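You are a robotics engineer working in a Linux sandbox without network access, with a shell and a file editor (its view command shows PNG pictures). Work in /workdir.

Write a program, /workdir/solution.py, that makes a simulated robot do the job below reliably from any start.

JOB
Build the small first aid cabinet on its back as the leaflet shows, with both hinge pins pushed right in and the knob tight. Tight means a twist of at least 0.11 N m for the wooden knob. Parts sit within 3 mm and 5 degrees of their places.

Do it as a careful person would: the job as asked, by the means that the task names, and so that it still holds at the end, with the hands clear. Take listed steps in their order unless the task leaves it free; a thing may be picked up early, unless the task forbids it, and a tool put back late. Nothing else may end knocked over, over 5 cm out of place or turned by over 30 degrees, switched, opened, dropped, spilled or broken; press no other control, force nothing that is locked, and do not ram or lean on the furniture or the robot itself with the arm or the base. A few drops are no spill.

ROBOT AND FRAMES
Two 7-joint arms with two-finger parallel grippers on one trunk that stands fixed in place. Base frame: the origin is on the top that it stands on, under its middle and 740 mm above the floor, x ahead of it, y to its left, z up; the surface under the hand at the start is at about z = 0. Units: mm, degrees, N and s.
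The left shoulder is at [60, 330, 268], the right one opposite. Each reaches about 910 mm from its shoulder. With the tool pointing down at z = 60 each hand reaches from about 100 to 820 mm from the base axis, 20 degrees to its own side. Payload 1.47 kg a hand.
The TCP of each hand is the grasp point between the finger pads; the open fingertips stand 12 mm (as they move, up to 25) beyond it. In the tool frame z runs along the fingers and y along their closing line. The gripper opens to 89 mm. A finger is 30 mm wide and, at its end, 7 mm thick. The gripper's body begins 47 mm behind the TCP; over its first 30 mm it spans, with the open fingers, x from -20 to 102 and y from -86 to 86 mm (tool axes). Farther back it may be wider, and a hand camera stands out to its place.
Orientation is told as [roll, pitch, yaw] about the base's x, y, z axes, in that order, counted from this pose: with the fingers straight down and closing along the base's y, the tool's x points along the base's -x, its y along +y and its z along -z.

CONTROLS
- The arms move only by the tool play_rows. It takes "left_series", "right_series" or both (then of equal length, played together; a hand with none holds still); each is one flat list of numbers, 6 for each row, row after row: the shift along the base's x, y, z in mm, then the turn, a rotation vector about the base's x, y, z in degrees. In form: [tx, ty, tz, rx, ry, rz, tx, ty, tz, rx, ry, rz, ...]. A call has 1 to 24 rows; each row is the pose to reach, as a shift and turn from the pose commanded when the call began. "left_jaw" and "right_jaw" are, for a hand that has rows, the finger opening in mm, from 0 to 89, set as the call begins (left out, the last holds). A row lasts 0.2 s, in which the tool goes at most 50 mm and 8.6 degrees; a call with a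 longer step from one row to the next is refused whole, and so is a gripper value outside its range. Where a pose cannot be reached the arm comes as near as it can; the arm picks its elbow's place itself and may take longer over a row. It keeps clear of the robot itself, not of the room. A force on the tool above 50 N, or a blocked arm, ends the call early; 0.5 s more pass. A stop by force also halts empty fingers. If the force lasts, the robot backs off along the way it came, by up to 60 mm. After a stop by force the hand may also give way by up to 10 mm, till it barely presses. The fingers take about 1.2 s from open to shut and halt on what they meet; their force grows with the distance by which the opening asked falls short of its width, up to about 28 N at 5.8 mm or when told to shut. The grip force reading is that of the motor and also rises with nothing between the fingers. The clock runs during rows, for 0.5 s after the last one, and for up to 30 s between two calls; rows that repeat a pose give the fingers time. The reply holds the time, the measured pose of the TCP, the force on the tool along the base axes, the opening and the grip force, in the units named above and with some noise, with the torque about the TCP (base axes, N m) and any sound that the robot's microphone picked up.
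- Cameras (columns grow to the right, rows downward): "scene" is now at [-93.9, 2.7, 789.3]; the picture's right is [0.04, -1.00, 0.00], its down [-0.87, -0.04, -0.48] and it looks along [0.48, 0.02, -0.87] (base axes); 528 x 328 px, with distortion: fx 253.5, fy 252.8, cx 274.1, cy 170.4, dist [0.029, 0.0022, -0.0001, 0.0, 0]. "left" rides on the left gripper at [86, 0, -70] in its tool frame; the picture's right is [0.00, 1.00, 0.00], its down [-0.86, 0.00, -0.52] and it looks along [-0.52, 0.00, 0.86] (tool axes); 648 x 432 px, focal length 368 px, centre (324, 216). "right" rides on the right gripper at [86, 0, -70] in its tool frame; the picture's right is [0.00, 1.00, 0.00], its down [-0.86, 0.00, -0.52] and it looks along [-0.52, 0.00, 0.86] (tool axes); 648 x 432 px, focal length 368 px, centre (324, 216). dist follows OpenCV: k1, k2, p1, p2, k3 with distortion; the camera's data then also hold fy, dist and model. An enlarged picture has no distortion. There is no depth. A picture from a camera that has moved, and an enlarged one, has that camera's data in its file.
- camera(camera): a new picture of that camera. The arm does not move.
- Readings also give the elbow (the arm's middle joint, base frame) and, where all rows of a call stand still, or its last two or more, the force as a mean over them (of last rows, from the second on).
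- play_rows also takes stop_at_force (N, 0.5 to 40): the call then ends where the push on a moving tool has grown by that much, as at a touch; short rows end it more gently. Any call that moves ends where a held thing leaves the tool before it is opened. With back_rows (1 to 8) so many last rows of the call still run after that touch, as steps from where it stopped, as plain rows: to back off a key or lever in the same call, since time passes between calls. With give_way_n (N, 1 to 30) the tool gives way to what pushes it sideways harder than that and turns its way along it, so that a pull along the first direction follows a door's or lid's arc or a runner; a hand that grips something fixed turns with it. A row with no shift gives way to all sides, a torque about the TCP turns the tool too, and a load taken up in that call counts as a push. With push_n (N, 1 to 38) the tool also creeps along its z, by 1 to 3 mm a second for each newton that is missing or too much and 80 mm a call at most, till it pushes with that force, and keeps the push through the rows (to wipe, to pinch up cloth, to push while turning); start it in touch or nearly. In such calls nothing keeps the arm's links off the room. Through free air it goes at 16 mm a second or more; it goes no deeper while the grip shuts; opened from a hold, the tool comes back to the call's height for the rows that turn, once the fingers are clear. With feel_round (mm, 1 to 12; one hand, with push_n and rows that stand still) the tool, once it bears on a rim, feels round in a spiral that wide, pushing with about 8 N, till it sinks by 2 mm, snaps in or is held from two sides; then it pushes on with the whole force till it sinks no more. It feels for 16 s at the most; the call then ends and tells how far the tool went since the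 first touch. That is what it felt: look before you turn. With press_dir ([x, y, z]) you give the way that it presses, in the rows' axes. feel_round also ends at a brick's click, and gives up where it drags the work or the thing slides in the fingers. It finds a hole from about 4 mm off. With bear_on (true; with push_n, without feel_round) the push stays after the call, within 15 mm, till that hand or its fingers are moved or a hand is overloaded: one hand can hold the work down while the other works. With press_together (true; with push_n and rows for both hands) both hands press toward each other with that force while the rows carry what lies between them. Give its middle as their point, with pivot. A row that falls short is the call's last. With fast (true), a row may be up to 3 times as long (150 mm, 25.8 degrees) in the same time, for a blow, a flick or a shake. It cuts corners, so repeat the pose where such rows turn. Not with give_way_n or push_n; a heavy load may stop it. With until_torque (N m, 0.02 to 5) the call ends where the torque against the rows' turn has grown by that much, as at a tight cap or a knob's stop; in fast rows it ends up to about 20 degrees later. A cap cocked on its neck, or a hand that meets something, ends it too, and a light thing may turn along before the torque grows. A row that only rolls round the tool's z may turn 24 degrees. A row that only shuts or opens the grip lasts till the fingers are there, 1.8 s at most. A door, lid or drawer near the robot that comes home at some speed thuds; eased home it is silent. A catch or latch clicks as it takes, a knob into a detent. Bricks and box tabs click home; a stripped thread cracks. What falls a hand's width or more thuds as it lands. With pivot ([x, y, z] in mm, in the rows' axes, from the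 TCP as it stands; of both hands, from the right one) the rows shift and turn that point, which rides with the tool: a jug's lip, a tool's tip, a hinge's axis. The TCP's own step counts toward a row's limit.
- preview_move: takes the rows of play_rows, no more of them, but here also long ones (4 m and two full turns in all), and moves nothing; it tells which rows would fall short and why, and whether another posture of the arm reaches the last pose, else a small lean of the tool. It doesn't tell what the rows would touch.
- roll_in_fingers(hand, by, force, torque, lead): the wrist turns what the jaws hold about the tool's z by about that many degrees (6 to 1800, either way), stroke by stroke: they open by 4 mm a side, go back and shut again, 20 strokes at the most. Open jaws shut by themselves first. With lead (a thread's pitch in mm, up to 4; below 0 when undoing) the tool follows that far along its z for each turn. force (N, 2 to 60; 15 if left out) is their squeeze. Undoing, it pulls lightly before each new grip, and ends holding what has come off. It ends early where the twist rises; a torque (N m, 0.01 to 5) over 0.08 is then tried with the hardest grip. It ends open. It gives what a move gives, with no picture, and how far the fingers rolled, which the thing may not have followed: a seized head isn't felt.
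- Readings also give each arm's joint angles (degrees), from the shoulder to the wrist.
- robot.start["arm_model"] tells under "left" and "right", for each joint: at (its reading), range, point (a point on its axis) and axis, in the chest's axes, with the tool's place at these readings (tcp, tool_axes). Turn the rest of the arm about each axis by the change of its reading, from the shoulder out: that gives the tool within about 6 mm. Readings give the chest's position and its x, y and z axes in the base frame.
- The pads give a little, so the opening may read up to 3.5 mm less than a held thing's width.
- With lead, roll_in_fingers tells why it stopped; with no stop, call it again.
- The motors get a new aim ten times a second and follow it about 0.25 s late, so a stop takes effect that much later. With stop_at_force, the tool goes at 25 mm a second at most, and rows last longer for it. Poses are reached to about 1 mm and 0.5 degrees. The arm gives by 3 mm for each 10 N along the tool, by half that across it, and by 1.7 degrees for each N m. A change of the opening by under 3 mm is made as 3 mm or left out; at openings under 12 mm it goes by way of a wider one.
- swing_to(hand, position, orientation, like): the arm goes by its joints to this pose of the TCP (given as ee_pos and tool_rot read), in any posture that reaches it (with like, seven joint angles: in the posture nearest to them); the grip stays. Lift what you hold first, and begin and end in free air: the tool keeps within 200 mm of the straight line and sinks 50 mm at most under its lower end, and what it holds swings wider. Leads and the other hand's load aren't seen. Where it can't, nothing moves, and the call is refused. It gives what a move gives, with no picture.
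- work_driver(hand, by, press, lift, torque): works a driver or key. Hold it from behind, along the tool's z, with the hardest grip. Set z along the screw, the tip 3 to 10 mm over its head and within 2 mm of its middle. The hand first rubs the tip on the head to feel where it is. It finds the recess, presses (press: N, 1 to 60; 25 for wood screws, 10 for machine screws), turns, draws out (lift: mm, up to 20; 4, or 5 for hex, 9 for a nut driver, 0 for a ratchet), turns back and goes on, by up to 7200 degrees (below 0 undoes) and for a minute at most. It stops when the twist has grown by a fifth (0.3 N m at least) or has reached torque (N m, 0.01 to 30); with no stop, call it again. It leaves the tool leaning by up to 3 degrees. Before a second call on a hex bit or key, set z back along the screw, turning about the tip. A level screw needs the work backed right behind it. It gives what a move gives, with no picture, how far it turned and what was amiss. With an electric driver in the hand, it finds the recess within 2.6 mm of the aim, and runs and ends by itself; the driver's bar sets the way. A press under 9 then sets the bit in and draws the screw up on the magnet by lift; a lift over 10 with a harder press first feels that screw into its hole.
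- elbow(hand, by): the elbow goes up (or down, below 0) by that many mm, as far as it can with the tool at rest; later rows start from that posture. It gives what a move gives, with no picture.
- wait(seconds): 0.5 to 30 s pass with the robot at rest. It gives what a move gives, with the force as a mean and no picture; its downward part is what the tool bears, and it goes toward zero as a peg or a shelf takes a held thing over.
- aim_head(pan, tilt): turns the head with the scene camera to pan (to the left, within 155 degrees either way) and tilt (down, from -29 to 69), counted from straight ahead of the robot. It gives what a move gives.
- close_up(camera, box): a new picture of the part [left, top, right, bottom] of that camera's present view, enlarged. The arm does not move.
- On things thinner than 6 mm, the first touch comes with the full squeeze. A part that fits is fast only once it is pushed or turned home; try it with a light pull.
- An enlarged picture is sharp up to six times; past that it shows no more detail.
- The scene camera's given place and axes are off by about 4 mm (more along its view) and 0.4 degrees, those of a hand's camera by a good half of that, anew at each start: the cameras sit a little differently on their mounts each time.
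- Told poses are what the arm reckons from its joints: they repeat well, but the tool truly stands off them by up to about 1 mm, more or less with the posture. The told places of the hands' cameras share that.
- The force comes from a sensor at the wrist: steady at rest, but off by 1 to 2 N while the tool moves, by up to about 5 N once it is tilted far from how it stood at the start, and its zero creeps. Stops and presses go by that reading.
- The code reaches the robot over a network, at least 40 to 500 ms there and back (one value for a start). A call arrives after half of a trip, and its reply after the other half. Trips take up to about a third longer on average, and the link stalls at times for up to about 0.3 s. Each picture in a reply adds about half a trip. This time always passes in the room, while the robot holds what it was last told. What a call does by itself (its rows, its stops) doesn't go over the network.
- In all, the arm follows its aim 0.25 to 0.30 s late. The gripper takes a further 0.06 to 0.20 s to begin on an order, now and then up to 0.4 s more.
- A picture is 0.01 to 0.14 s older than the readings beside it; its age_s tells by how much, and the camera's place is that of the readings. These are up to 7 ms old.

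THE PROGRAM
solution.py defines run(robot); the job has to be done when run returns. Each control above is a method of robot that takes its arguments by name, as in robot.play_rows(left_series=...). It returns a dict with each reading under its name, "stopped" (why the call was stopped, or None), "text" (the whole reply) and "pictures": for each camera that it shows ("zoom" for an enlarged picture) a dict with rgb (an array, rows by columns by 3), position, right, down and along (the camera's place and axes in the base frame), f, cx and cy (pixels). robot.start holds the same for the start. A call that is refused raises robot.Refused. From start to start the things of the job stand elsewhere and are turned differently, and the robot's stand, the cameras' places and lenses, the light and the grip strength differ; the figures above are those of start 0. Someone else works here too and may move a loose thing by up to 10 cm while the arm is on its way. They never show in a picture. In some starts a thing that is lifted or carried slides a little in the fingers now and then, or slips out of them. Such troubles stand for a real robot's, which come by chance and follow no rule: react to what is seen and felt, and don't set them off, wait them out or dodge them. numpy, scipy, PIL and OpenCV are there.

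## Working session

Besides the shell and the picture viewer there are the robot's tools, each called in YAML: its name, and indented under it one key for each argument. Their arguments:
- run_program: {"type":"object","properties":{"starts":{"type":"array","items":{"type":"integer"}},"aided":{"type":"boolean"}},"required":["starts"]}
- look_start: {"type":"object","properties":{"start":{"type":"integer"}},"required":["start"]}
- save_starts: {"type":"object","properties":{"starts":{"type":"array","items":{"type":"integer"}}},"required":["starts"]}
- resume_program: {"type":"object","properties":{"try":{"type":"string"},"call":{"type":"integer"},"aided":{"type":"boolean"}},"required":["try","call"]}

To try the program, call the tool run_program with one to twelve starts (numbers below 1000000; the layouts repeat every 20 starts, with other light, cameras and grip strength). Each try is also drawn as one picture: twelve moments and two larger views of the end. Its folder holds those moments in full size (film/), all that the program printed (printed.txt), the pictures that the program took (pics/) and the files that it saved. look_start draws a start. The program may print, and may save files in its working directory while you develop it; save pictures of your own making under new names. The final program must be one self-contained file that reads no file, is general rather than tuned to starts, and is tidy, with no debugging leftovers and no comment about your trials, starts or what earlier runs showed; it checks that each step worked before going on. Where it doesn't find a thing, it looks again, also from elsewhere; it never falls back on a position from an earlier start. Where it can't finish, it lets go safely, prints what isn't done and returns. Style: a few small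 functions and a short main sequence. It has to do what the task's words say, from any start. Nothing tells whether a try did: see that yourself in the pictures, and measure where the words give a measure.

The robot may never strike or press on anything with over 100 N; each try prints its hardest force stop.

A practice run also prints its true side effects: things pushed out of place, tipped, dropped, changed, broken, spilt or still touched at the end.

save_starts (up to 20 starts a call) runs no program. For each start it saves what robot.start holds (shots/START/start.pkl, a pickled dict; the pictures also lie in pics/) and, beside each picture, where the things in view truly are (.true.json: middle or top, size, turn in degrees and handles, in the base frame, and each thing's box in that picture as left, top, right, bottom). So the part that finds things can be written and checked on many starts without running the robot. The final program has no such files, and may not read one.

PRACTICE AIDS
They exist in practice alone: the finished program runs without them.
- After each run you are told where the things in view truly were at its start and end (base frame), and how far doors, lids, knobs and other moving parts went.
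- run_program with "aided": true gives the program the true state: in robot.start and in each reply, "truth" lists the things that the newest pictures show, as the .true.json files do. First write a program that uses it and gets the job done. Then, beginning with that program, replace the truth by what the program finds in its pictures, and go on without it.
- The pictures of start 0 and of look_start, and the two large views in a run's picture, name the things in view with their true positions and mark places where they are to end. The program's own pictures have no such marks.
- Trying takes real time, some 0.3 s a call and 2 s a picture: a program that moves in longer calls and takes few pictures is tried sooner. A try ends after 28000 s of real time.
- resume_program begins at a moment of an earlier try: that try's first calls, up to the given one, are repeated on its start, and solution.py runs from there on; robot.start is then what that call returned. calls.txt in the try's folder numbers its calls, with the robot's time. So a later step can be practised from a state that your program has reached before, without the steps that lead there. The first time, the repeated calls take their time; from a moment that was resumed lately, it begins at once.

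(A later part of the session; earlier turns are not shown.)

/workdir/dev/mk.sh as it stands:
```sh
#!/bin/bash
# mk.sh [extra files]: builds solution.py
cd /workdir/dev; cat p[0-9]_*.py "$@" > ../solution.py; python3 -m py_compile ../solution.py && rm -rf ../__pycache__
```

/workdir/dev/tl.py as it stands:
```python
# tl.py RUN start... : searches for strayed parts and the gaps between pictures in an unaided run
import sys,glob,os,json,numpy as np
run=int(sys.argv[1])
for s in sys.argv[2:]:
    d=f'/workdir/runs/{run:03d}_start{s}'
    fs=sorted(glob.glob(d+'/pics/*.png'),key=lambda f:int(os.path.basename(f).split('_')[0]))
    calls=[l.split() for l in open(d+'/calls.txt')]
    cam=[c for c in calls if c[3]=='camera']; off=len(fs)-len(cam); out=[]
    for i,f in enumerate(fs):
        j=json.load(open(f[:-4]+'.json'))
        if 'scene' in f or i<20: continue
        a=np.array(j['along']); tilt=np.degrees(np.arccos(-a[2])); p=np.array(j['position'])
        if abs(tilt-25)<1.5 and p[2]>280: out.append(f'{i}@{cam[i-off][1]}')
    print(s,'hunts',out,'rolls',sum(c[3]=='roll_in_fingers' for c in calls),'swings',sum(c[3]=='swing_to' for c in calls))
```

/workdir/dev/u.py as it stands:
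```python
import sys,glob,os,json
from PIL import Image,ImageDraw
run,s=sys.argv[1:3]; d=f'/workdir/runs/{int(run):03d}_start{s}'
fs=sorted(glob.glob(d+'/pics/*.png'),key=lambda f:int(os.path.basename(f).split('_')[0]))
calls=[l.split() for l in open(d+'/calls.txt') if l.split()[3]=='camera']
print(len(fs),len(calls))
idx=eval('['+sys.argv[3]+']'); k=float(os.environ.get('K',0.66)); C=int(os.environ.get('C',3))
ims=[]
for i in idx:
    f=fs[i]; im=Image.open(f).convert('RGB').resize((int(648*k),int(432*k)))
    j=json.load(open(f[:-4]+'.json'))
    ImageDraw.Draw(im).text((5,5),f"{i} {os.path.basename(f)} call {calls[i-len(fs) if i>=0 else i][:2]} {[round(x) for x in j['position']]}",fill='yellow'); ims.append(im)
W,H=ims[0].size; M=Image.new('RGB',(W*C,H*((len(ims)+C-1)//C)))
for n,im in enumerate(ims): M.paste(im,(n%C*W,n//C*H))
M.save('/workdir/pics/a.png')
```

View /workdir/pics/a.png

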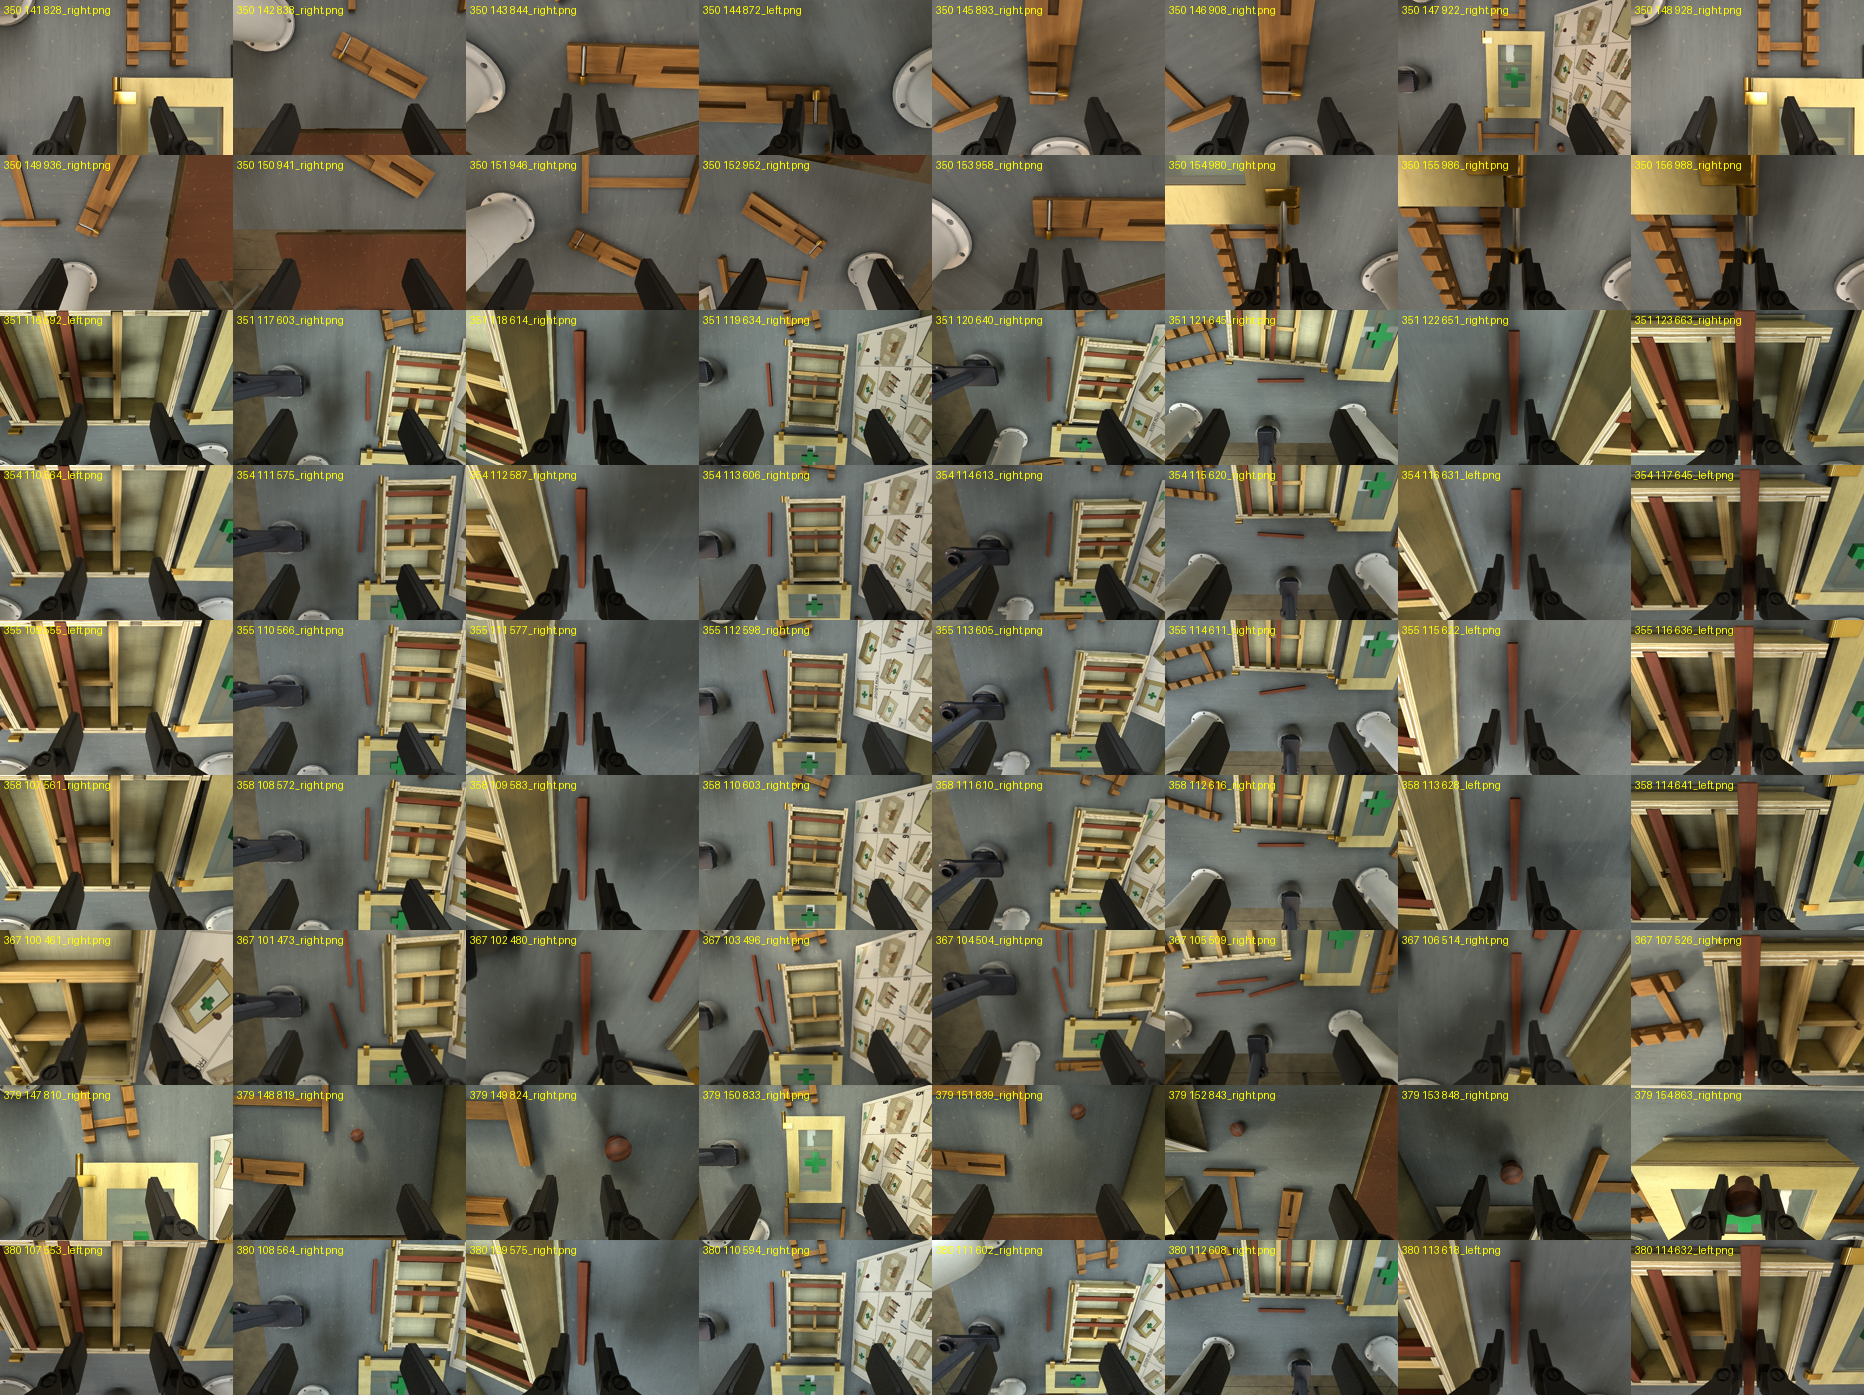

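```bash
cd /workdir/dev; ./mk.sh; mkdir -p old/v77; cp p?_*.py ../solution.py old/v77/; python3 -m pyflakes ../solution.py; awk 'length>120' ../solution.py; diff old/v76/solution.py ../solution.py
```

```text
1089a1090,1102
> def press_pin(hand, home, axis):
>     """Presses a pin towards its home and a little farther, since the cabinet may give.
>     As long as it is far out it hangs down and may jam; rubbing its head upward frees it."""
>     def out():
>         return (hand.now() - home)[:3, 3] @ axis
> 
>     for _ in range(3):
>         if not hand.push(-(out() + 3) * axis, 5, stride=1.8) or out() < 12:
>             break
>         hand.push((0, 0, 10) - 7 * axis, 5, stride=1.8)
>     hand.push(5 * axis, 15)
> 
> 
1091c1104
<     """Pushes a pin with the shut fingertips till no gap is left; a little farther, since the cabinet may give."""
---
>     """Pushes a pin with the shut fingertips till no gap is left."""
1099c1112
<         T = cabinet.pose @ place
---
>         T, hangs = cabinet.pose @ place, gap > 15
1101,1104c1114,1116
<         hand.travel(T @ pose(gap + 5, 0, 40) @ touch)
<         if not hand.push((0, 0, -40), 5):
<             hand.push(-(gap + 8) * T[:3, 0], 5, stride=1.8)
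<             hand.push(5 * T[:3, 0], 15)
---
>         hand.travel(T @ pose(gap + 5 + 3 * hangs, 0, 40) @ touch)
>         if not hand.push((0, 0, -40 - 20 * hangs), 5):
>             press_pin(hand, T @ touch, T[:3, 0])
python3.13: No module named pyflakes
```

run_program:
  starts: [360,361,362,363,364,365,366,368,369,373,387,399]

```text
start 360: the program ran to its end; ended at 1637 s after 878 calls; force stops 0; side effects: none; picture: runs/100_start360/film.png
truly, at the start (base frame, mm): cabinet back panel middle [387.0, 39.0, 6.0], turned -91.0 degrees; hinge side middle [363.0, 278.0, 47.0], turned -169.0 degrees; plain side middle [372.0, 228.0, 41.0], turned -169.0 degrees; end board middle [331.0, 444.0, 46.0], turned -79.0 degrees; grooved shelf middle [348.0, 358.0, 42.0], turned -79.0 degrees; end board middle [339.0, 401.0, 46.0], turned -79.0 degrees; grooved shelf middle [356.0, 314.0, 42.0], turned -79.0 degrees; divider middle [341.0, -396.0, 30.0], turned 6.0 degrees; guard rail middle [178.0, 117.0, 6.0], turned -2.0 degrees; guard rail middle [135.0, -24.0, 6.0], turned -3.0 degrees; guard rail middle [265.0, 73.0, 6.0], turned -1.0 degrees; glazed cabinet door middle [360.0, -238.0, 30.0], turned 180.0 degrees; hinge pin middle [202.0, -409.0, 13.0], turned -84.0 degrees; hinge pin middle [247.0, -405.0, 13.0], turned -84.0 degrees; wooden knob middle [587.0, -291.0, 15.0], turned -122.0 degrees; board stand middle [352.0, 336.0, 15.0], turned -79.0 degrees
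truly, at the end (base frame, mm): cabinet back panel middle [387.0, 38.0, 6.0], turned -91.0 degrees; hinge side middle [297.0, 40.0, 46.0], turned -91.0 degrees; plain side middle [470.0, 37.0, 40.0], turned 89.0 degrees; end board middle [385.0, -88.0, 45.0], turned -91.0 degrees; grooved shelf middle [386.0, -4.0, 41.0], turned 89.0 degrees; end board middle [389.0, 164.0, 45.0], turned -91.0 degrees; grooved shelf middle [387.0, 81.0, 41.0], turned -91.0 degrees; divider middle [386.0, 38.0, 37.0], turned 89.0 degrees; guard rail middle [388.0, 54.0, 72.0], turned 89.0 degrees; guard rail middle [389.0, 138.0, 72.0], turned -91.0 degrees; guard rail middle [387.0, -29.0, 72.0], turned 89.0 degrees; glazed cabinet door middle [380.0, 38.0, 90.0], turned -91.0 degrees; wooden knob middle [457.0, 36.0, 105.0], turned -30.0 degrees; red knob middle [305.0, 565.0, 16.0], turned -90.0 degrees; pin block middle [287.0, -401.0, 8.0], turned -85.0 degrees; short glazing bead middle [415.0, 560.0, 9.0], turned -90.0 degrees

start 361: the program ran to its end; ended at 1734 s after 896 calls; force stops 0; side effects: none; picture: runs/100_start361/film.png
truly, at the start (base frame, mm): cabinet back panel middle [404.0, -43.0, 6.0], turned -89.0 degrees; hinge side middle [305.0, 206.0, 47.0], turned 166.0 degrees; plain side middle [293.0, 157.0, 41.0], turned 166.0 degrees; end board middle [346.0, 370.0, 46.0], turned -104.0 degrees; grooved shelf middle [325.0, 285.0, 42.0], turned -104.0 degrees; end board middle [336.0, 327.0, 46.0], turned -104.0 degrees; grooved shelf middle [314.0, 242.0, 42.0], turned -104.0 degrees; divider middle [329.0, -496.0, 30.0], turned 13.0 degrees; guard rail middle [149.0, 13.0, 6.0], turned -9.0 degrees; guard rail middle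 [154.0, -185.0, 6.0], turned -1.0 degrees; guard rail middle [263.0, -50.0, 6.0], turned 12.0 degrees; glazed cabinet door middle [367.0, -316.0, 30.0], turned -178.0 degrees; hinge pin middle [236.0, -517.0, 13.0], turned -77.0 degrees; wooden knob middle [495.0, -521.0, 15.0], turned -89.0 degrees; leaflet middle [629.0, -80.0, 133.0], turned -90.0 degrees; door rest middle [367.0, -323.0, 9.0], turned 2.0 degrees
truly, at the end (base frame, mm): cabinet back panel middle [403.0, -42.0, 6.0], turned -90.0 degrees; hinge side middle [313.0, -43.0, 46.0], turned -90.0 degrees; plain side middle [486.0, -41.0, 40.0], turned 90.0 degrees; end board middle [404.0, -168.0, 45.0], turned -90.0 degrees; grooved shelf middle [403.0, -84.0, 41.0], turned 91.0 degrees; end board middle [402.0, 84.0, 45.0], turned -90.0 degrees; grooved shelf middle [403.0, 0.0, 41.0], turned -89.0 degrees; divider middle [403.0, -43.0, 37.0], turned 90.0 degrees; guard rail middle [402.0, 58.0, 72.0], turned 91.0 degrees; guard rail middle [402.0, -26.0, 72.0], turned -89.0 degrees; guard rail middle [403.0, -110.0, 72.0], turned -90.0 degrees; glazed cabinet door middle [395.0, -42.0, 90.0], turned -89.0 degrees; wooden knob middle [473.0, -41.0, 105.0], turned 5.0 degrees; red knob middle [305.0, 465.0, 16.0], turned -90.0 degrees; pin block middle [275.0, -508.0, 8.0], turned -77.0 degrees; long glazing bead middle [380.0, 550.0, 9.0], turned 0.0 degrees

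start 362: the program ran to its end; ended at 1778 s after 830 calls; force stops 0; side effects: none; picture: runs/100_start362/film.png
truly, at the start (base frame, mm): cabinet back panel middle [400.0, 5.0, 6.0], turned -96.0 degrees; hinge side middle [321.0, 252.0, 47.0], turned -176.0 degrees; plain side middle [324.0, 201.0, 41.0], turned -176.0 degrees; end board middle [310.0, 421.0, 46.0], turned -86.0 degrees; grooved shelf middle [316.0, 333.0, 42.0], turned -86.0 degrees; end board middle [313.0, 377.0, 46.0], turned -86.0 degrees; grooved shelf middle [318.0, 289.0, 42.0], turned -86.0 degrees; divider middle [286.0, -448.0, 30.0], turned 21.0 degrees; guard rail middle [160.0, 69.0, 6.0], turned 13.0 degrees; guard rail middle [177.0, -116.0, 6.0], turned -21.0 degrees; guard rail middle [233.0, 75.0, 6.0], turned -3.0 degrees; glazed cabinet door middle [371.0, -275.0, 30.0], turned 179.0 degrees; wooden knob middle [385.0, -442.0, 15.0], turned -107.0 degrees; board stand middle [317.0, 311.0, 15.0], turned -86.0 degrees; leaflet middle [632.0, -15.0, 133.0], turned -90.0 degrees; door rest middle [371.0, -282.0, 9.0], turned -1.0 degrees
truly, at the end (base frame, mm): cabinet back panel middle [400.0, 6.0, 6.0], turned -96.0 degrees; hinge side middle [310.0, 17.0, 46.0], turned -96.0 degrees; plain side middle [482.0, -3.0, 40.0], turned 84.0 degrees; end board middle [385.0, -119.0, 45.0], turned -96.0 degrees; grooved shelf middle [395.0, -35.0, 41.0], turned 84.0 degrees; end board middle [413.0, 132.0, 45.0], turned -96.0 degrees; grooved shelf middle [404.0, 48.0, 41.0], turned -96.0 degrees; divider middle [399.0, 6.0, 37.0], turned 84.0 degrees; guard rail middle [411.0, 106.0, 72.0], turned 84.0 degrees; guard rail middle [402.0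, 22.0, 72.0], turned -96.0 degrees; guard rail middle [393.0, -61.0, 72.0], turned 84.0 degrees; glazed cabinet door middle [393.0, 7.0, 90.0], turned -96.0 degrees; wooden knob middle [470.0, -1.0, 105.0], turned -16.0 degrees; red knob middle [305.0, 515.0, 16.0], turned -90.0 degrees; pin block middle [234.0, -467.0, 8.0], turned -69.0 degrees; short glazing bead middle [415.0, 510.0, 9.0], turned -90.0 degrees

start 363: the program ran to its end; ended at 1690 s after 899 calls; force stops 0; side effects: none; picture: runs/100_start363/film.png
truly, at the start (base frame, mm): cabinet back panel middle [373.0, 38.0, 6.0], turned -94.0 degrees; hinge side middle [284.0, 301.0, 47.0], turned 169.0 degrees; plain side middle [275.0, 251.0, 41.0], turned 169.0 degrees; end board middle [315.0, 468.0, 46.0], turned -101.0 degrees; grooved shelf middle [299.0, 381.0, 42.0], turned -101.0 degrees; end board middle [307.0, 424.0, 46.0], turned -101.0 degrees; grooved shelf middle [291.0, 338.0, 42.0], turned -101.0 degrees; divider middle [361.0, -428.0, 30.0], turned 5.0 degrees; guard rail middle [144.0, 46.0, 6.0], turned 16.0 degrees; guard rail middle [200.0, -75.0, 6.0], turned 0.0 degrees; guard rail middle [239.0, -36.0, 6.0], turned 3.0 degrees; glazed cabinet door middle [367.0, -247.0, 30.0], turned -176.0 degrees; wooden knob middle [505.0, -426.0, 15.0], turned -114.0 degrees; board stand middle [295.0, 360.0, 15.0], turned -101.0 degrees; leaflet middle [626.0, 76.0, 133.0], turned -91.0 degrees; door rest middle [368.0, -254.0, 9.0], turned 4.0 degrees
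truly, at the end (base frame, mm): cabinet back panel middle [373.0, 39.0, 6.0], turned -94.0 degrees; hinge side middle [284.0, 45.0, 46.0], turned -94.0 degrees; plain side middle [456.0, 34.0, 40.0], turned 86.0 degrees; end board middle [364.0, -86.0, 45.0], turned -94.0 degrees; grooved shelf middle [370.0, -2.0, 41.0], turned 86.0 degrees; end board middle [382.0, 165.0, 45.0], turned -94.0 degrees; grooved shelf middle [376.0, 81.0, 41.0], turned -94.0 degrees; divider middle [373.0, 39.0, 37.0], turned 86.0 degrees; guard rail middle [380.0, 139.0, 72.0], turned 86.0 degrees; guard rail middle [374.0, 55.0, 72.0], turned -94.0 degrees; guard rail middle [368.0, -28.0, 72.0], turned -94.0 degrees; glazed cabinet door middle [366.0, 39.0, 90.0], turned -94.0 degrees; hinge pin middle [268.0, -82.0, 84.0], turned -94.0 degrees; wooden knob middle [444.0, 34.0, 105.0], turned 154.0 degrees; red knob middle [305.0, 565.0, 16.0], turned -90.0 degrees; pin block middle [306.0, -433.0, 8.0], turned -85.0 degrees

start 364: the program ran to its end; ended at 1561 s after 885 calls; force stops 0; side effects: none; picture: runs/100_start364/film.png
truly, at the start (base frame, mm): cabinet back panel middle [381.0, -75.0, 6.0], turned -92.0 degrees; hinge side middle [295.0, 208.0, 47.0], turned 163.0 degrees; plain side middle [280.0, 160.0, 41.0], turned 163.0 degrees; end board middle [345.0, 370.0, 46.0], turned -107.0 degrees; grooved shelf middle [319.0, 286.0, 42.0], turned -107.0 degrees; end board middle [332.0, 328.0, 46.0], turned -107.0 degrees; grooved shelf middle [306.0, 244.0, 42.0], turned -107.0 degrees; divider middle [303.0, -513.0, 30.0], turned -3.0 degrees; guard rail middle [145.0, -48.0, 6.0], turned -9.0 degrees; guard rail middle [188.0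, -230.0, 6.0], turned -2.0 degrees; guard rail middle [224.0, -59.0, 6.0], turned -1.0 degrees; glazed cabinet door middle [367.0, -344.0, 30.0], turned -179.0 degrees; wooden knob middle [593.0, -488.0, 15.0], turned -67.0 degrees; door rest middle [367.0, -350.0, 9.0], turned 1.0 degrees; board stand middle [312.0, 265.0, 15.0], turned -107.0 degrees; leaflet middle [629.0, -80.0, 133.0], turned -90.0 degrees
truly, at the end (base frame, mm): cabinet back panel middle [381.0, -75.0, 6.0], turned -92.0 degrees; hinge side middle [291.0, -73.0, 46.0], turned -92.0 degrees; plain side middle [464.0, -78.0, 40.0], turned 88.0 degrees; end board middle [377.0, -201.0, 45.0], turned -92.0 degrees; grooved shelf middle [380.0, -117.0, 41.0], turned 88.0 degrees; end board middle [385.0, 51.0, 45.0], turned -92.0 degrees; grooved shelf middle [382.0, -33.0, 41.0], turned -92.0 degrees; divider middle [381.0, -75.0, 37.0], turned 88.0 degrees; guard rail middle [384.0, 24.0, 72.0], turned -92.0 degrees; guard rail middle [382.0, -59.0, 72.0], turned -92.0 degrees; guard rail middle [379.0, -143.0, 72.0], turned -92.0 degrees; glazed cabinet door middle [375.0, -75.0, 90.0], turned -91.0 degrees; hinge pin middle [281.0, -201.0, 84.0], turned -93.0 degrees; hinge pin middle [288.0, 55.0, 84.0], turned 88.0 degrees; wooden knob middle [452.0, -77.0, 105.0], turned 32.0 degrees; red knob middle [305.0, 465.0, 16.0], turned -90.0 degrees

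start 365: the program ran to its end; ended at 4327 s after 2533 calls; force stops 0; side effects: cab rest tipped; picture: runs/100_start365/film.png
truly, at the start (base frame, mm): cabinet back panel middle [384.0, -8.0, 6.0], turned -90.0 degrees; hinge side middle [356.0, 246.0, 47.0], turned 179.0 degrees; plain side middle [355.0, 196.0, 41.0], turned 179.0 degrees; end board middle [360.0, 416.0, 46.0], turned -91.0 degrees; grooved shelf middle [358.0, 328.0, 42.0], turned -91.0 degrees; end board middle [359.0, 372.0, 46.0], turned -91.0 degrees; grooved shelf middle [357.0, 284.0, 42.0], turned -91.0 degrees; divider middle [360.0, -489.0, 30.0], turned -13.0 degrees; guard rail middle [150.0, -1.0, 6.0], turned 7.0 degrees; guard rail middle [200.0, -125.0, 6.0], turned 0.0 degrees; guard rail middle [244.0, -39.0, 6.0], turned 7.0 degrees; glazed cabinet door middle [362.0, -272.0, 30.0], turned -180.0 degrees; hinge pin middle [223.0, -457.0, 13.0], turned -103.0 degrees; hinge pin middle [267.0, -467.0, 13.0], turned -103.0 degrees; wooden knob middle [503.0, -420.0, 15.0], turned -102.0 degrees; board stand middle [357.0, 306.0, 15.0], turned -91.0 degrees
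truly, at the end (base frame, mm): cabinet back panel middle [383.0, 6.0, 6.0], turned -92.0 degrees; hinge side middle [293.0, 9.0, 46.0], turned -92.0 degrees; plain side middle [467.0, 4.0, 40.0], turned 89.0 degrees; end board middle [380.0, -119.0, 45.0], turned -91.0 degrees; grooved shelf middle [382.0, -36.0, 41.0], turned 88.0 degrees; grooved shelf middle [384.0, 48.0, 41.0], turned -92.0 degrees; divider middle [383.0, 6.0, 37.0], turned 88.0 degrees; guard rail middle [387.0, 106.0, 72.0], turned -92.0 degrees; guard rail middle [384.0, 22.0, 72.0], turned -92.0 degrees; guard rail middle [381.0, -62.0, 72.0], turned -91.0 degrees; glazed cabinet door middle [376.0, 8.0, 90.0], turned -91.0 degrees; hinge pin middle [282.0, -119.0, 84.0], turned -93.0 degrees; hinge pin middle [340.0, -108.0, 95.0], turned 152.0 degrees; wooden knob middle [503.0, -420.0, 15.0], turned -102.0 degrees; red knob middle [305.0, 515.0, 16.0], turned -90.0 degrees; pin block middle [307.0, -472.0, 8.0], turned -106.0 degrees
Stopped: no hand can bring the hinge pin from where it lies. Not done: hinge pin, knob.

start 366: the program ran to its end; ended at 1794 s after 849 calls; force stops 0; side effects: none; picture: runs/100_start366/film.png
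truly, at the start (base frame, mm): cabinet back panel middle [399.0, 51.0, 6.0], turned -81.0 degrees; hinge side middle [398.0, 303.0, 47.0], turned -180.0 degrees; plain side middle [398.0, 252.0, 41.0], turned -180.0 degrees; end board middle [397.0, 472.0, 46.0], turned -90.0 degrees; grooved shelf middle [397.0, 384.0, 42.0], turned -90.0 degrees; end board middle [397.0, 428.0, 46.0], turned -90.0 degrees; grooved shelf middle [397.0, 340.0, 42.0], turned -90.0 degrees; divider middle [355.0, -398.0, 30.0], turned 13.0 degrees; guard rail middle [177.0, 169.0, 6.0], turned 11.0 degrees; guard rail middle [186.0, -141.0, 6.0], turned -4.0 degrees; guard rail middle [222.0, -31.0, 6.0], turned 1.0 degrees; glazed cabinet door middle [374.0, -243.0, 30.0], turned -178.0 degrees; hinge pin middle [218.0, -429.0, 13.0], turned -77.0 degrees; hinge pin middle [262.0, -419.0, 13.0], turned -77.0 degrees; wooden knob middle [486.0, -386.0, 15.0], turned -99.0 degrees; board stand middle [397.0, 362.0, 15.0], turned -90.0 degrees
truly, at the end (base frame, mm): cabinet back panel middle [398.0, 53.0, 6.0], turned -81.0 degrees; hinge side middle [309.0, 40.0, 46.0], turned -82.0 degrees; plain side middle [480.0, 66.0, 40.0], turned 99.0 degrees; end board middle [379.0, 178.0, 45.0], turned -81.0 degrees; grooved shelf middle [404.0, 11.0, 41.0], turned 99.0 degrees; end board middle [417.0, -72.0, 45.0], turned -81.0 degrees; grooved shelf middle [391.0, 95.0, 41.0], turned -81.0 degrees; divider middle [398.0, 53.0, 37.0], turned 99.0 degrees; guard rail middle [395.0, 69.0, 72.0], turned 99.0 degrees; guard rail middle [383.0, 152.0, 72.0], turned -81.0 degrees; guard rail middle [408.0, -14.0, 72.0], turned -82.0 degrees; glazed cabinet door middle [390.0, 52.0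, 90.0], turned -81.0 degrees; wooden knob middle [467.0, 64.0, 105.0], turned -175.0 degrees; red knob middle [305.0, 565.0, 16.0], turned -90.0 degrees; pin block middle [301.0, -410.0, 8.0], turned -78.0 degrees; short glazing bead middle [415.0, 560.0, 9.0], turned -90.0 degrees

start 368: the program ran to its end; ended at 1498 s after 808 calls; force stops 0; side effects: none; picture: runs/100_start368/film.png
truly, at the start (base frame, mm): cabinet back panel middle [372.0, 38.0, 6.0], turned -90.0 degrees; hinge side middle [354.0, 293.0, 47.0], turned -166.0 degrees; plain side middle [367.0, 243.0, 41.0], turned -166.0 degrees; end board middle [313.0, 457.0, 46.0], turned -76.0 degrees; grooved shelf middle [334.0, 371.0, 42.0], turned -76.0 degrees; end board middle [324.0, 414.0, 46.0], turned -76.0 degrees; grooved shelf middle [345.0, 329.0, 42.0], turned -76.0 degrees; divider middle [374.0, -434.0, 30.0], turned 0.0 degrees; guard rail middle [131.0, 41.0, 6.0], turned 18.0 degrees; guard rail middle [191.0, -95.0, 6.0], turned 6.0 degrees; guard rail middle [211.0, 90.0, 6.0], turned -7.0 degrees; glazed cabinet door middle [365.0, -249.0, 30.0], turned 177.0 degrees; hinge pin middle [234.0, -434.0, 13.0], turned -90.0 degrees; hinge pin middle [279.0, -434.0, 13.0], turned -90.0 degrees; wooden knob middle [547.0, -395.0, 15.0], turned -52.0 degrees; door rest middle [365.0, -256.0, 9.0], turned -3.0 degrees
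truly, at the end (base frame, mm): cabinet back panel middle [372.0, 40.0, 6.0], turned -90.0 degrees; hinge side middle [282.0, 40.0, 46.0], turned -90.0 degrees; plain side middle [456.0, 40.0, 40.0], turned 90.0 degrees; end board middle [372.0, -86.0, 45.0], turned -90.0 degrees; grooved shelf middle [372.0, -2.0, 41.0], turned 90.0 degrees; end board middle [372.0, 166.0, 45.0], turned -90.0 degrees; grooved shelf middle [372.0, 82.0, 41.0], turned -90.0 degrees; divider middle [372.0, 40.0, 37.0], turned 90.0 degrees; guard rail middle [373.0, 140.0, 72.0], turned 90.0 degrees; guard rail middle [373.0, 56.0, 72.0], turned -90.0 degrees; guard rail middle [373.0, -28.0, 72.0], turned 90.0 degrees; glazed cabinet door middle [365.0, 40.0, 90.0], turned -90.0 degrees; wooden knob middle [443.0, 40.0, 105.0], turned -142.0 degrees; red knob middle [305.0, 565.0, 16.0], turned -90.0 degrees; pin block middle [319.0, -434.0, 8.0], turned -90.0 degrees; short glazing bead middle [415.0, 560.0, 9.0], turned -90.0 degrees

start 369: the program ran to its end; ended at 1646 s after 874 calls; force stops 0; side effects: none; picture: runs/100_start369/film.png
truly, at the start (base frame, mm): cabinet back panel middle [367.0, 45.0, 6.0], turned -88.0 degrees; hinge side middle [339.0, 307.0, 47.0], turned 168.0 degrees; plain side middle [328.0, 257.0, 41.0], turned 168.0 degrees; end board middle [373.0, 472.0, 46.0], turned -102.0 degrees; grooved shelf middle [355.0, 386.0, 42.0], turned -102.0 degrees; end board middle [364.0, 429.0, 46.0], turned -102.0 degrees; grooved shelf middle [346.0, 343.0, 42.0], turned -102.0 degrees; divider middle [367.0, -418.0, 30.0], turned -13.0 degrees; guard rail middle [141.0, 31.0, 6.0], turned 10.0 degrees; guard rail middle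 [193.0, -109.0, 6.0], turned 2.0 degrees; guard rail middle [239.0, 28.0, 6.0], turned 4.0 degrees; glazed cabinet door middle [360.0, -238.0, 30.0], turned 180.0 degrees; hinge pin middle [231.0, -387.0, 13.0], turned -103.0 degrees; hinge pin middle [275.0, -397.0, 13.0], turned -103.0 degrees; wooden knob middle [496.0, -374.0, 15.0], turned -109.0 degrees; leaflet middle [633.0, 37.0, 133.0], turned -90.0 degrees
truly, at the end (base frame, mm): cabinet back panel middle [367.0, 47.0, 6.0], turned -88.0 degrees; hinge side middle [277.0, 44.0, 46.0], turned -88.0 degrees; plain side middle [450.0, 50.0, 40.0], turned 92.0 degrees; end board middle [371.0, -79.0, 45.0], turned -88.0 degrees; grooved shelf middle [368.0, 5.0, 41.0], turned 92.0 degrees; end board middle [363.0, 173.0, 45.0], turned -88.0 degrees; grooved shelf middle [366.0, 89.0, 41.0], turned -88.0 degrees; divider middle [367.0, 47.0, 37.0], turned 92.0 degrees; guard rail middle [364.0, 147.0, 72.0], turned 92.0 degrees; guard rail middle [367.0, 63.0, 72.0], turned -88.0 degrees; guard rail middle [369.0, -21.0, 72.0], turned 92.0 degrees; glazed cabinet door middle [359.0, 46.0, 90.0], turned -88.0 degrees; wooden knob middle [437.0, 48.0, 105.0], turned 172.0 degrees; red knob middle [305.0, 565.0, 16.0], turned -90.0 degrees; pin block middle [314.0, -405.0, 8.0], turned -103.0 degrees; short glazing bead middle [415.0, 560.0, 9.0], turned -90.0 degrees

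start 373: the program ran to its end; ended at 1665 s after 885 calls; force stops 0; side effects: none; picture: runs/100_start373/film.png
truly, at the start (base frame, mm): cabinet back panel middle [405.0, -68.0, 6.0], turned -97.0 degrees; hinge side middle [303.0, 206.0, 47.0], turned 164.0 degrees; plain side middle [289.0, 158.0, 41.0], turned 164.0 degrees; end board middle [351.0, 369.0, 46.0], turned -106.0 degrees; grooved shelf middle [326.0, 284.0, 42.0], turned -106.0 degrees; end board middle [339.0, 327.0, 46.0], turned -106.0 degrees; grooved shelf middle [314.0, 242.0, 42.0], turned -106.0 degrees; divider middle [347.0, -571.0, 30.0], turned -35.0 degrees; guard rail middle [130.0, -51.0, 6.0], turned -18.0 degrees; guard rail middle [196.0, -195.0, 6.0], turned -2.0 degrees; guard rail middle [223.0, 0.0, 6.0], turned -13.0 degrees; glazed cabinet door middle [374.0, -338.0, 30.0], turned 179.0 degrees; hinge pin middle [269.0, -517.0, 13.0], turned -125.0 degrees; wooden knob middle [546.0, -500.0, 15.0], turned -105.0 degrees; door rest middle [374.0, -344.0, 9.0], turned -1.0 degrees; board stand middle [320.0, 263.0, 15.0], turned -106.0 degrees
truly, at the end (base frame, mm): cabinet back panel middle [404.0, -68.0, 6.0], turned -97.0 degrees; hinge side middle [315.0, -57.0, 46.0], turned -97.0 degrees; plain side middle [487.0, -77.0, 40.0], turned 83.0 degrees; end board middle [390.0, -193.0, 45.0], turned -97.0 degrees; grooved shelf middle [400.0, -109.0, 41.0], turned 83.0 degrees; end board middle [420.0, 57.0, 45.0], turned -97.0 degrees; grooved shelf middle [410.0, -26.0, 41.0], turned -97.0 degrees; divider middle [405.0, -67.0, 37.0], turned 83.0 degrees; guard rail middle [417.0, 31.0, 72.0], turned 83.0 degrees; guard rail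 middle [406.0, -52.0, 72.0], turned -97.0 degrees; guard rail middle [396.0, -135.0, 72.0], turned 83.0 degrees; glazed cabinet door middle [397.0, -67.0, 90.0], turned -97.0 degrees; hinge pin middle [292.0, -184.0, 84.0], turned -96.0 degrees; wooden knob middle [474.0, -77.0, 105.0], turned -22.0 degrees; red knob middle [305.0, 465.0, 16.0], turned -90.0 degrees; pin block middle [302.0, -540.0, 8.0], turned -124.0 degrees

start 387: the program ran to its end; ended at 1776 s after 956 calls; force stops 0; side effects: none; picture: runs/100_start387/film.png
truly, at the start (base frame, mm): cabinet back panel middle [394.0, 38.0, 6.0], turned -86.0 degrees; hinge side middle [363.0, 300.0, 47.0], turned -166.0 degrees; plain side middle [375.0, 251.0, 41.0], turned -166.0 degrees; end board middle [322.0, 464.0, 46.0], turned -76.0 degrees; grooved shelf middle [343.0, 379.0, 42.0], turned -76.0 degrees; end board middle [333.0, 422.0, 46.0], turned -76.0 degrees; grooved shelf middle [354.0, 336.0, 42.0], turned -76.0 degrees; divider middle [350.0, -406.0, 30.0], turned 3.0 degrees; guard rail middle [189.0, 130.0, 6.0], turned 5.0 degrees; guard rail middle [158.0, -83.0, 6.0], turned 17.0 degrees; guard rail middle [231.0, 46.0, 6.0], turned 5.0 degrees; glazed cabinet door middle [360.0, -238.0, 30.0], turned 180.0 degrees; hinge pin middle [211.0, -413.0, 13.0], turned -87.0 degrees; hinge pin middle [255.0, -411.0, 13.0], turned -87.0 degrees; wooden knob middle [575.0, -392.0, 15.0], turned -127.0 degrees; leaflet middle [632.0, 30.0, 133.0], turned -90.0 degrees
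truly, at the end (base frame, mm): cabinet back panel middle [393.0, 37.0, 6.0], turned -86.0 degrees; hinge side middle [303.0, 30.0, 46.0], turned -86.0 degrees; plain side middle [476.0, 43.0, 40.0], turned 94.0 degrees; end board middle [401.0, -89.0, 45.0], turned -86.0 degrees; grooved shelf middle [396.0, -5.0, 41.0], turned 94.0 degrees; end board middle [384.0, 162.0, 45.0], turned -86.0 degrees; grooved shelf middle [390.0, 79.0, 41.0], turned -86.0 degrees; divider middle [393.0, 36.0, 37.0], turned 94.0 degrees; guard rail middle [392.0, 52.0, 72.0], turned 94.0 degrees; guard rail middle [386.0, 136.0, 72.0], turned -86.0 degrees; guard rail middle [398.0, -31.0, 72.0], turned 94.0 degrees; glazed cabinet door middle [386.0, 36.0, 90.0], turned -86.0 degrees; wooden knob middle [463.0, 41.0, 105.0], turned 151.0 degrees; red knob middle [305.0, 565.0, 16.0], turned -90.0 degrees; pin block middle [295.0, -409.0, 8.0], turned -87.0 degrees; short glazing bead middle [415.0, 560.0, 9.0], turned -90.0 degrees

start 399: the program ran to its end; ended at 1654 s after 901 calls; force stops 0; side effects: none; picture: runs/100_start399/film.png
truly, at the start (base frame, mm): cabinet back panel middle [316.0, -19.0, 6.0], turned -90.0 degrees; hinge side middle [258.0, 239.0, 47.0], turned -172.0 degrees; plain side middle [265.0, 188.0, 41.0], turned -172.0 degrees; end board middle [234.0, 406.0, 46.0], turned -82.0 degrees; grooved shelf middle [246.0, 319.0, 42.0], turned -82.0 degrees; end board middle [240.0, 363.0, 46.0], turned -82.0 degrees; grooved shelf middle [253.0, 275.0, 42.0], turned -82.0 degrees; divider middle [320.0, -449.0, 30.0], turned -5.0 degrees; guard rail middle [99.0, 63.0, 6.0], turned 5.0 degrees; guard rail middle [126.0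, -178.0, 6.0], turned 3.0 degrees; guard rail middle [170.0, -52.0, 6.0], turned 9.0 degrees; glazed cabinet door middle [313.0, -276.0, 30.0], turned 179.0 degrees; hinge pin middle [225.0, -440.0, 13.0], turned -95.0 degrees; wooden knob middle [497.0, -360.0, 15.0], turned -109.0 degrees; leaflet middle [579.0, -30.0, 133.0], turned -90.0 degrees; door rest middle [312.0, -283.0, 9.0], turned -1.0 degrees
truly, at the end (base frame, mm): cabinet back panel middle [315.0, -18.0, 6.0], turned -90.0 degrees; hinge side middle [225.0, -20.0, 46.0], turned -89.0 degrees; plain side middle [399.0, -18.0, 40.0], turned 90.0 degrees; end board middle [317.0, -144.0, 45.0], turned -90.0 degrees; grooved shelf middle [316.0, -61.0, 41.0], turned 90.0 degrees; end board middle [315.0, 108.0, 45.0], turned -89.0 degrees; grooved shelf middle [315.0, 24.0, 41.0], turned -89.0 degrees; divider middle [316.0, -18.0, 37.0], turned 90.0 degrees; guard rail middle [315.0, 81.0, 72.0], turned 91.0 degrees; guard rail middle [316.0, -3.0, 72.0], turned -89.0 degrees; guard rail middle [317.0, -87.0, 72.0], turned -89.0 degrees; glazed cabinet door middle [308.0, -19.0, 90.0], turned -89.0 degrees; hinge pin middle [217.0, 109.0, 84.0], turned 89.0 degrees; hinge pin middle [219.0, -148.0, 84.0], turned -89.0 degrees; wooden knob middle [385.0, -18.0, 105.0], turned 0.0 degrees; red knob middle [255.0, 515.0, 16.0], turned -90.0 degrees
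```

```bash
cd /workdir/dev; python3 tl.py 100 365 | cut -c1-600; K=0.3 C=9 python3 u.py 100 365 "*range(118,190)"
```

```text
365 hunts ['34@323.4', '35@328.3', '130@1119.4', '131@1124.2', '132@1131.4', '172@1575.2', '173@1579.9', '190@1892.5', '191@1896.0', '214@2228.8', '215@2233.6', '222@2378.6', '223@2384.2', '239@2721.8', '240@2728.9', '278@3002.2', '279@3007.1', '280@3015.6', '281@3022.2', '282@3035.1', '286@3195.1', '287@3199.8', '301@3310.7', '302@3315.5', '303@3322.4', '304@3335.7', '305@3344.5', '306@3352.8', '307@3360.4', '308@3369.9', '309@3382.2', '310@3393.3', '311@3405.1', '312@3415.8', '313@3423.3', '314@3433.4', '315@3447.1', '316@3458.2', '317@3467.7', '318@3478.1', '321@3521.9', '322@3527.8', '323@
398 395
```

View /workdir/pics/a.png

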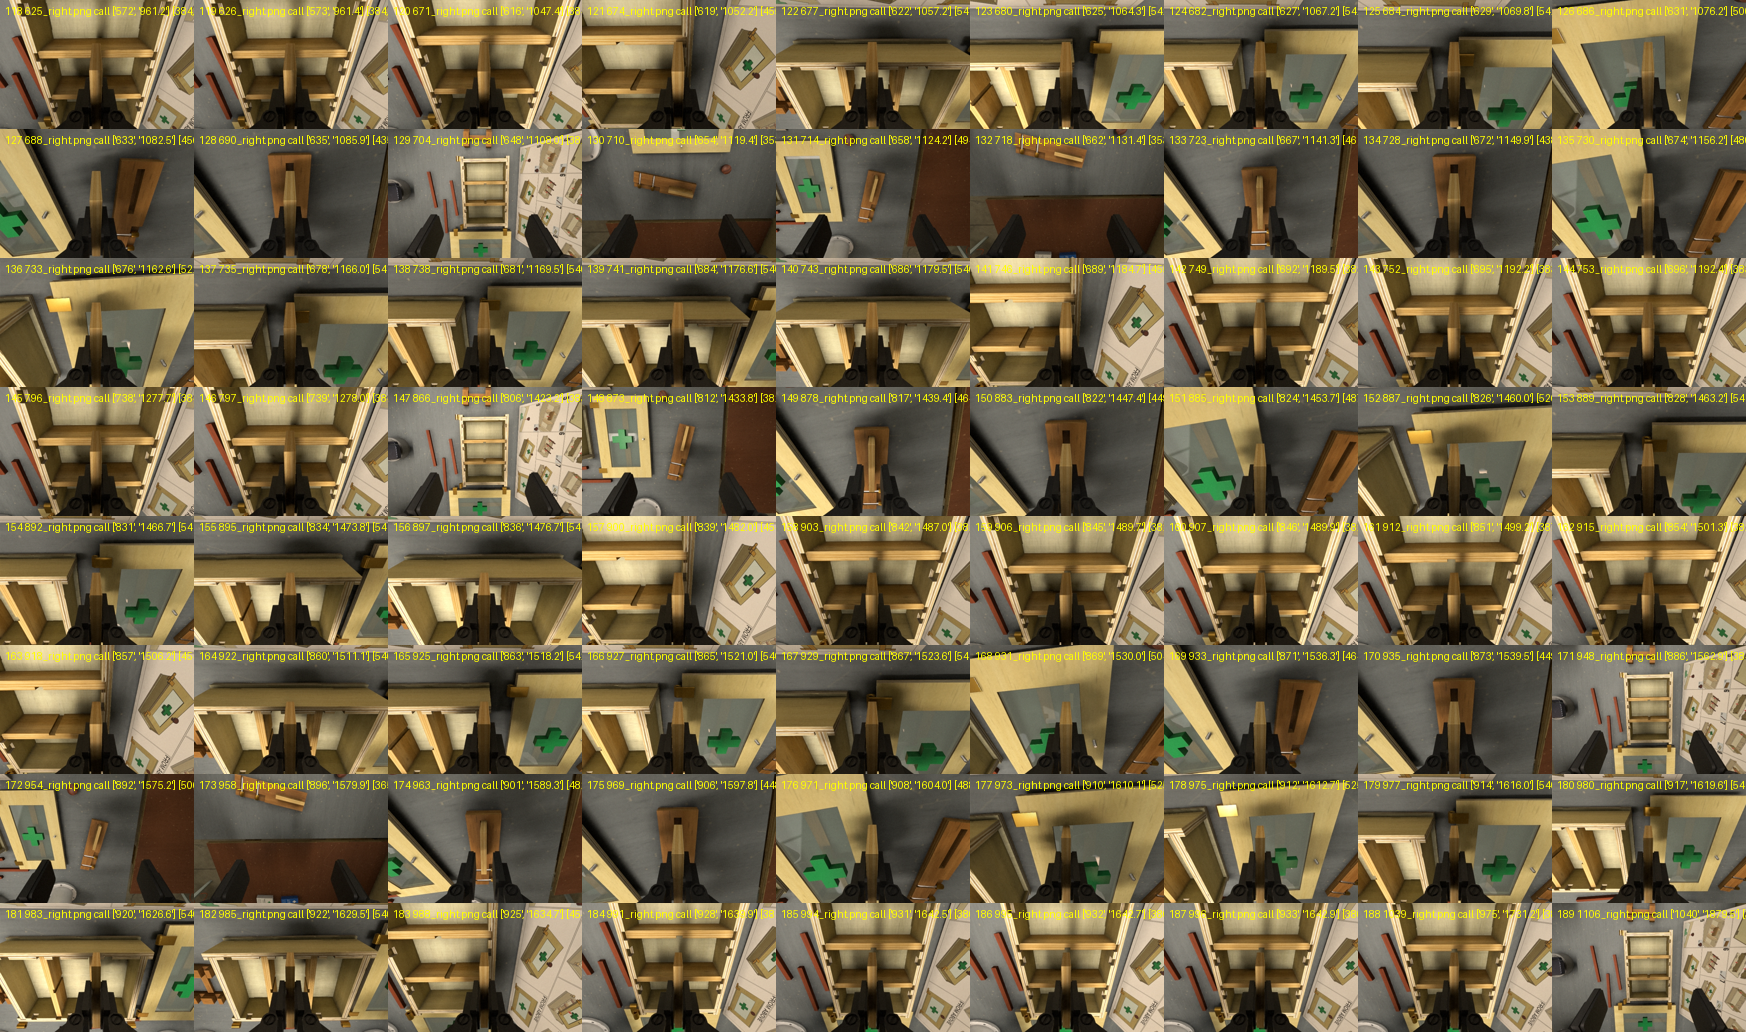

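```bash
cd /workdir/dev; K=0.3 C=9 python3 u.py 100 365 "*range(236,308)"
```

```text
398 395
```

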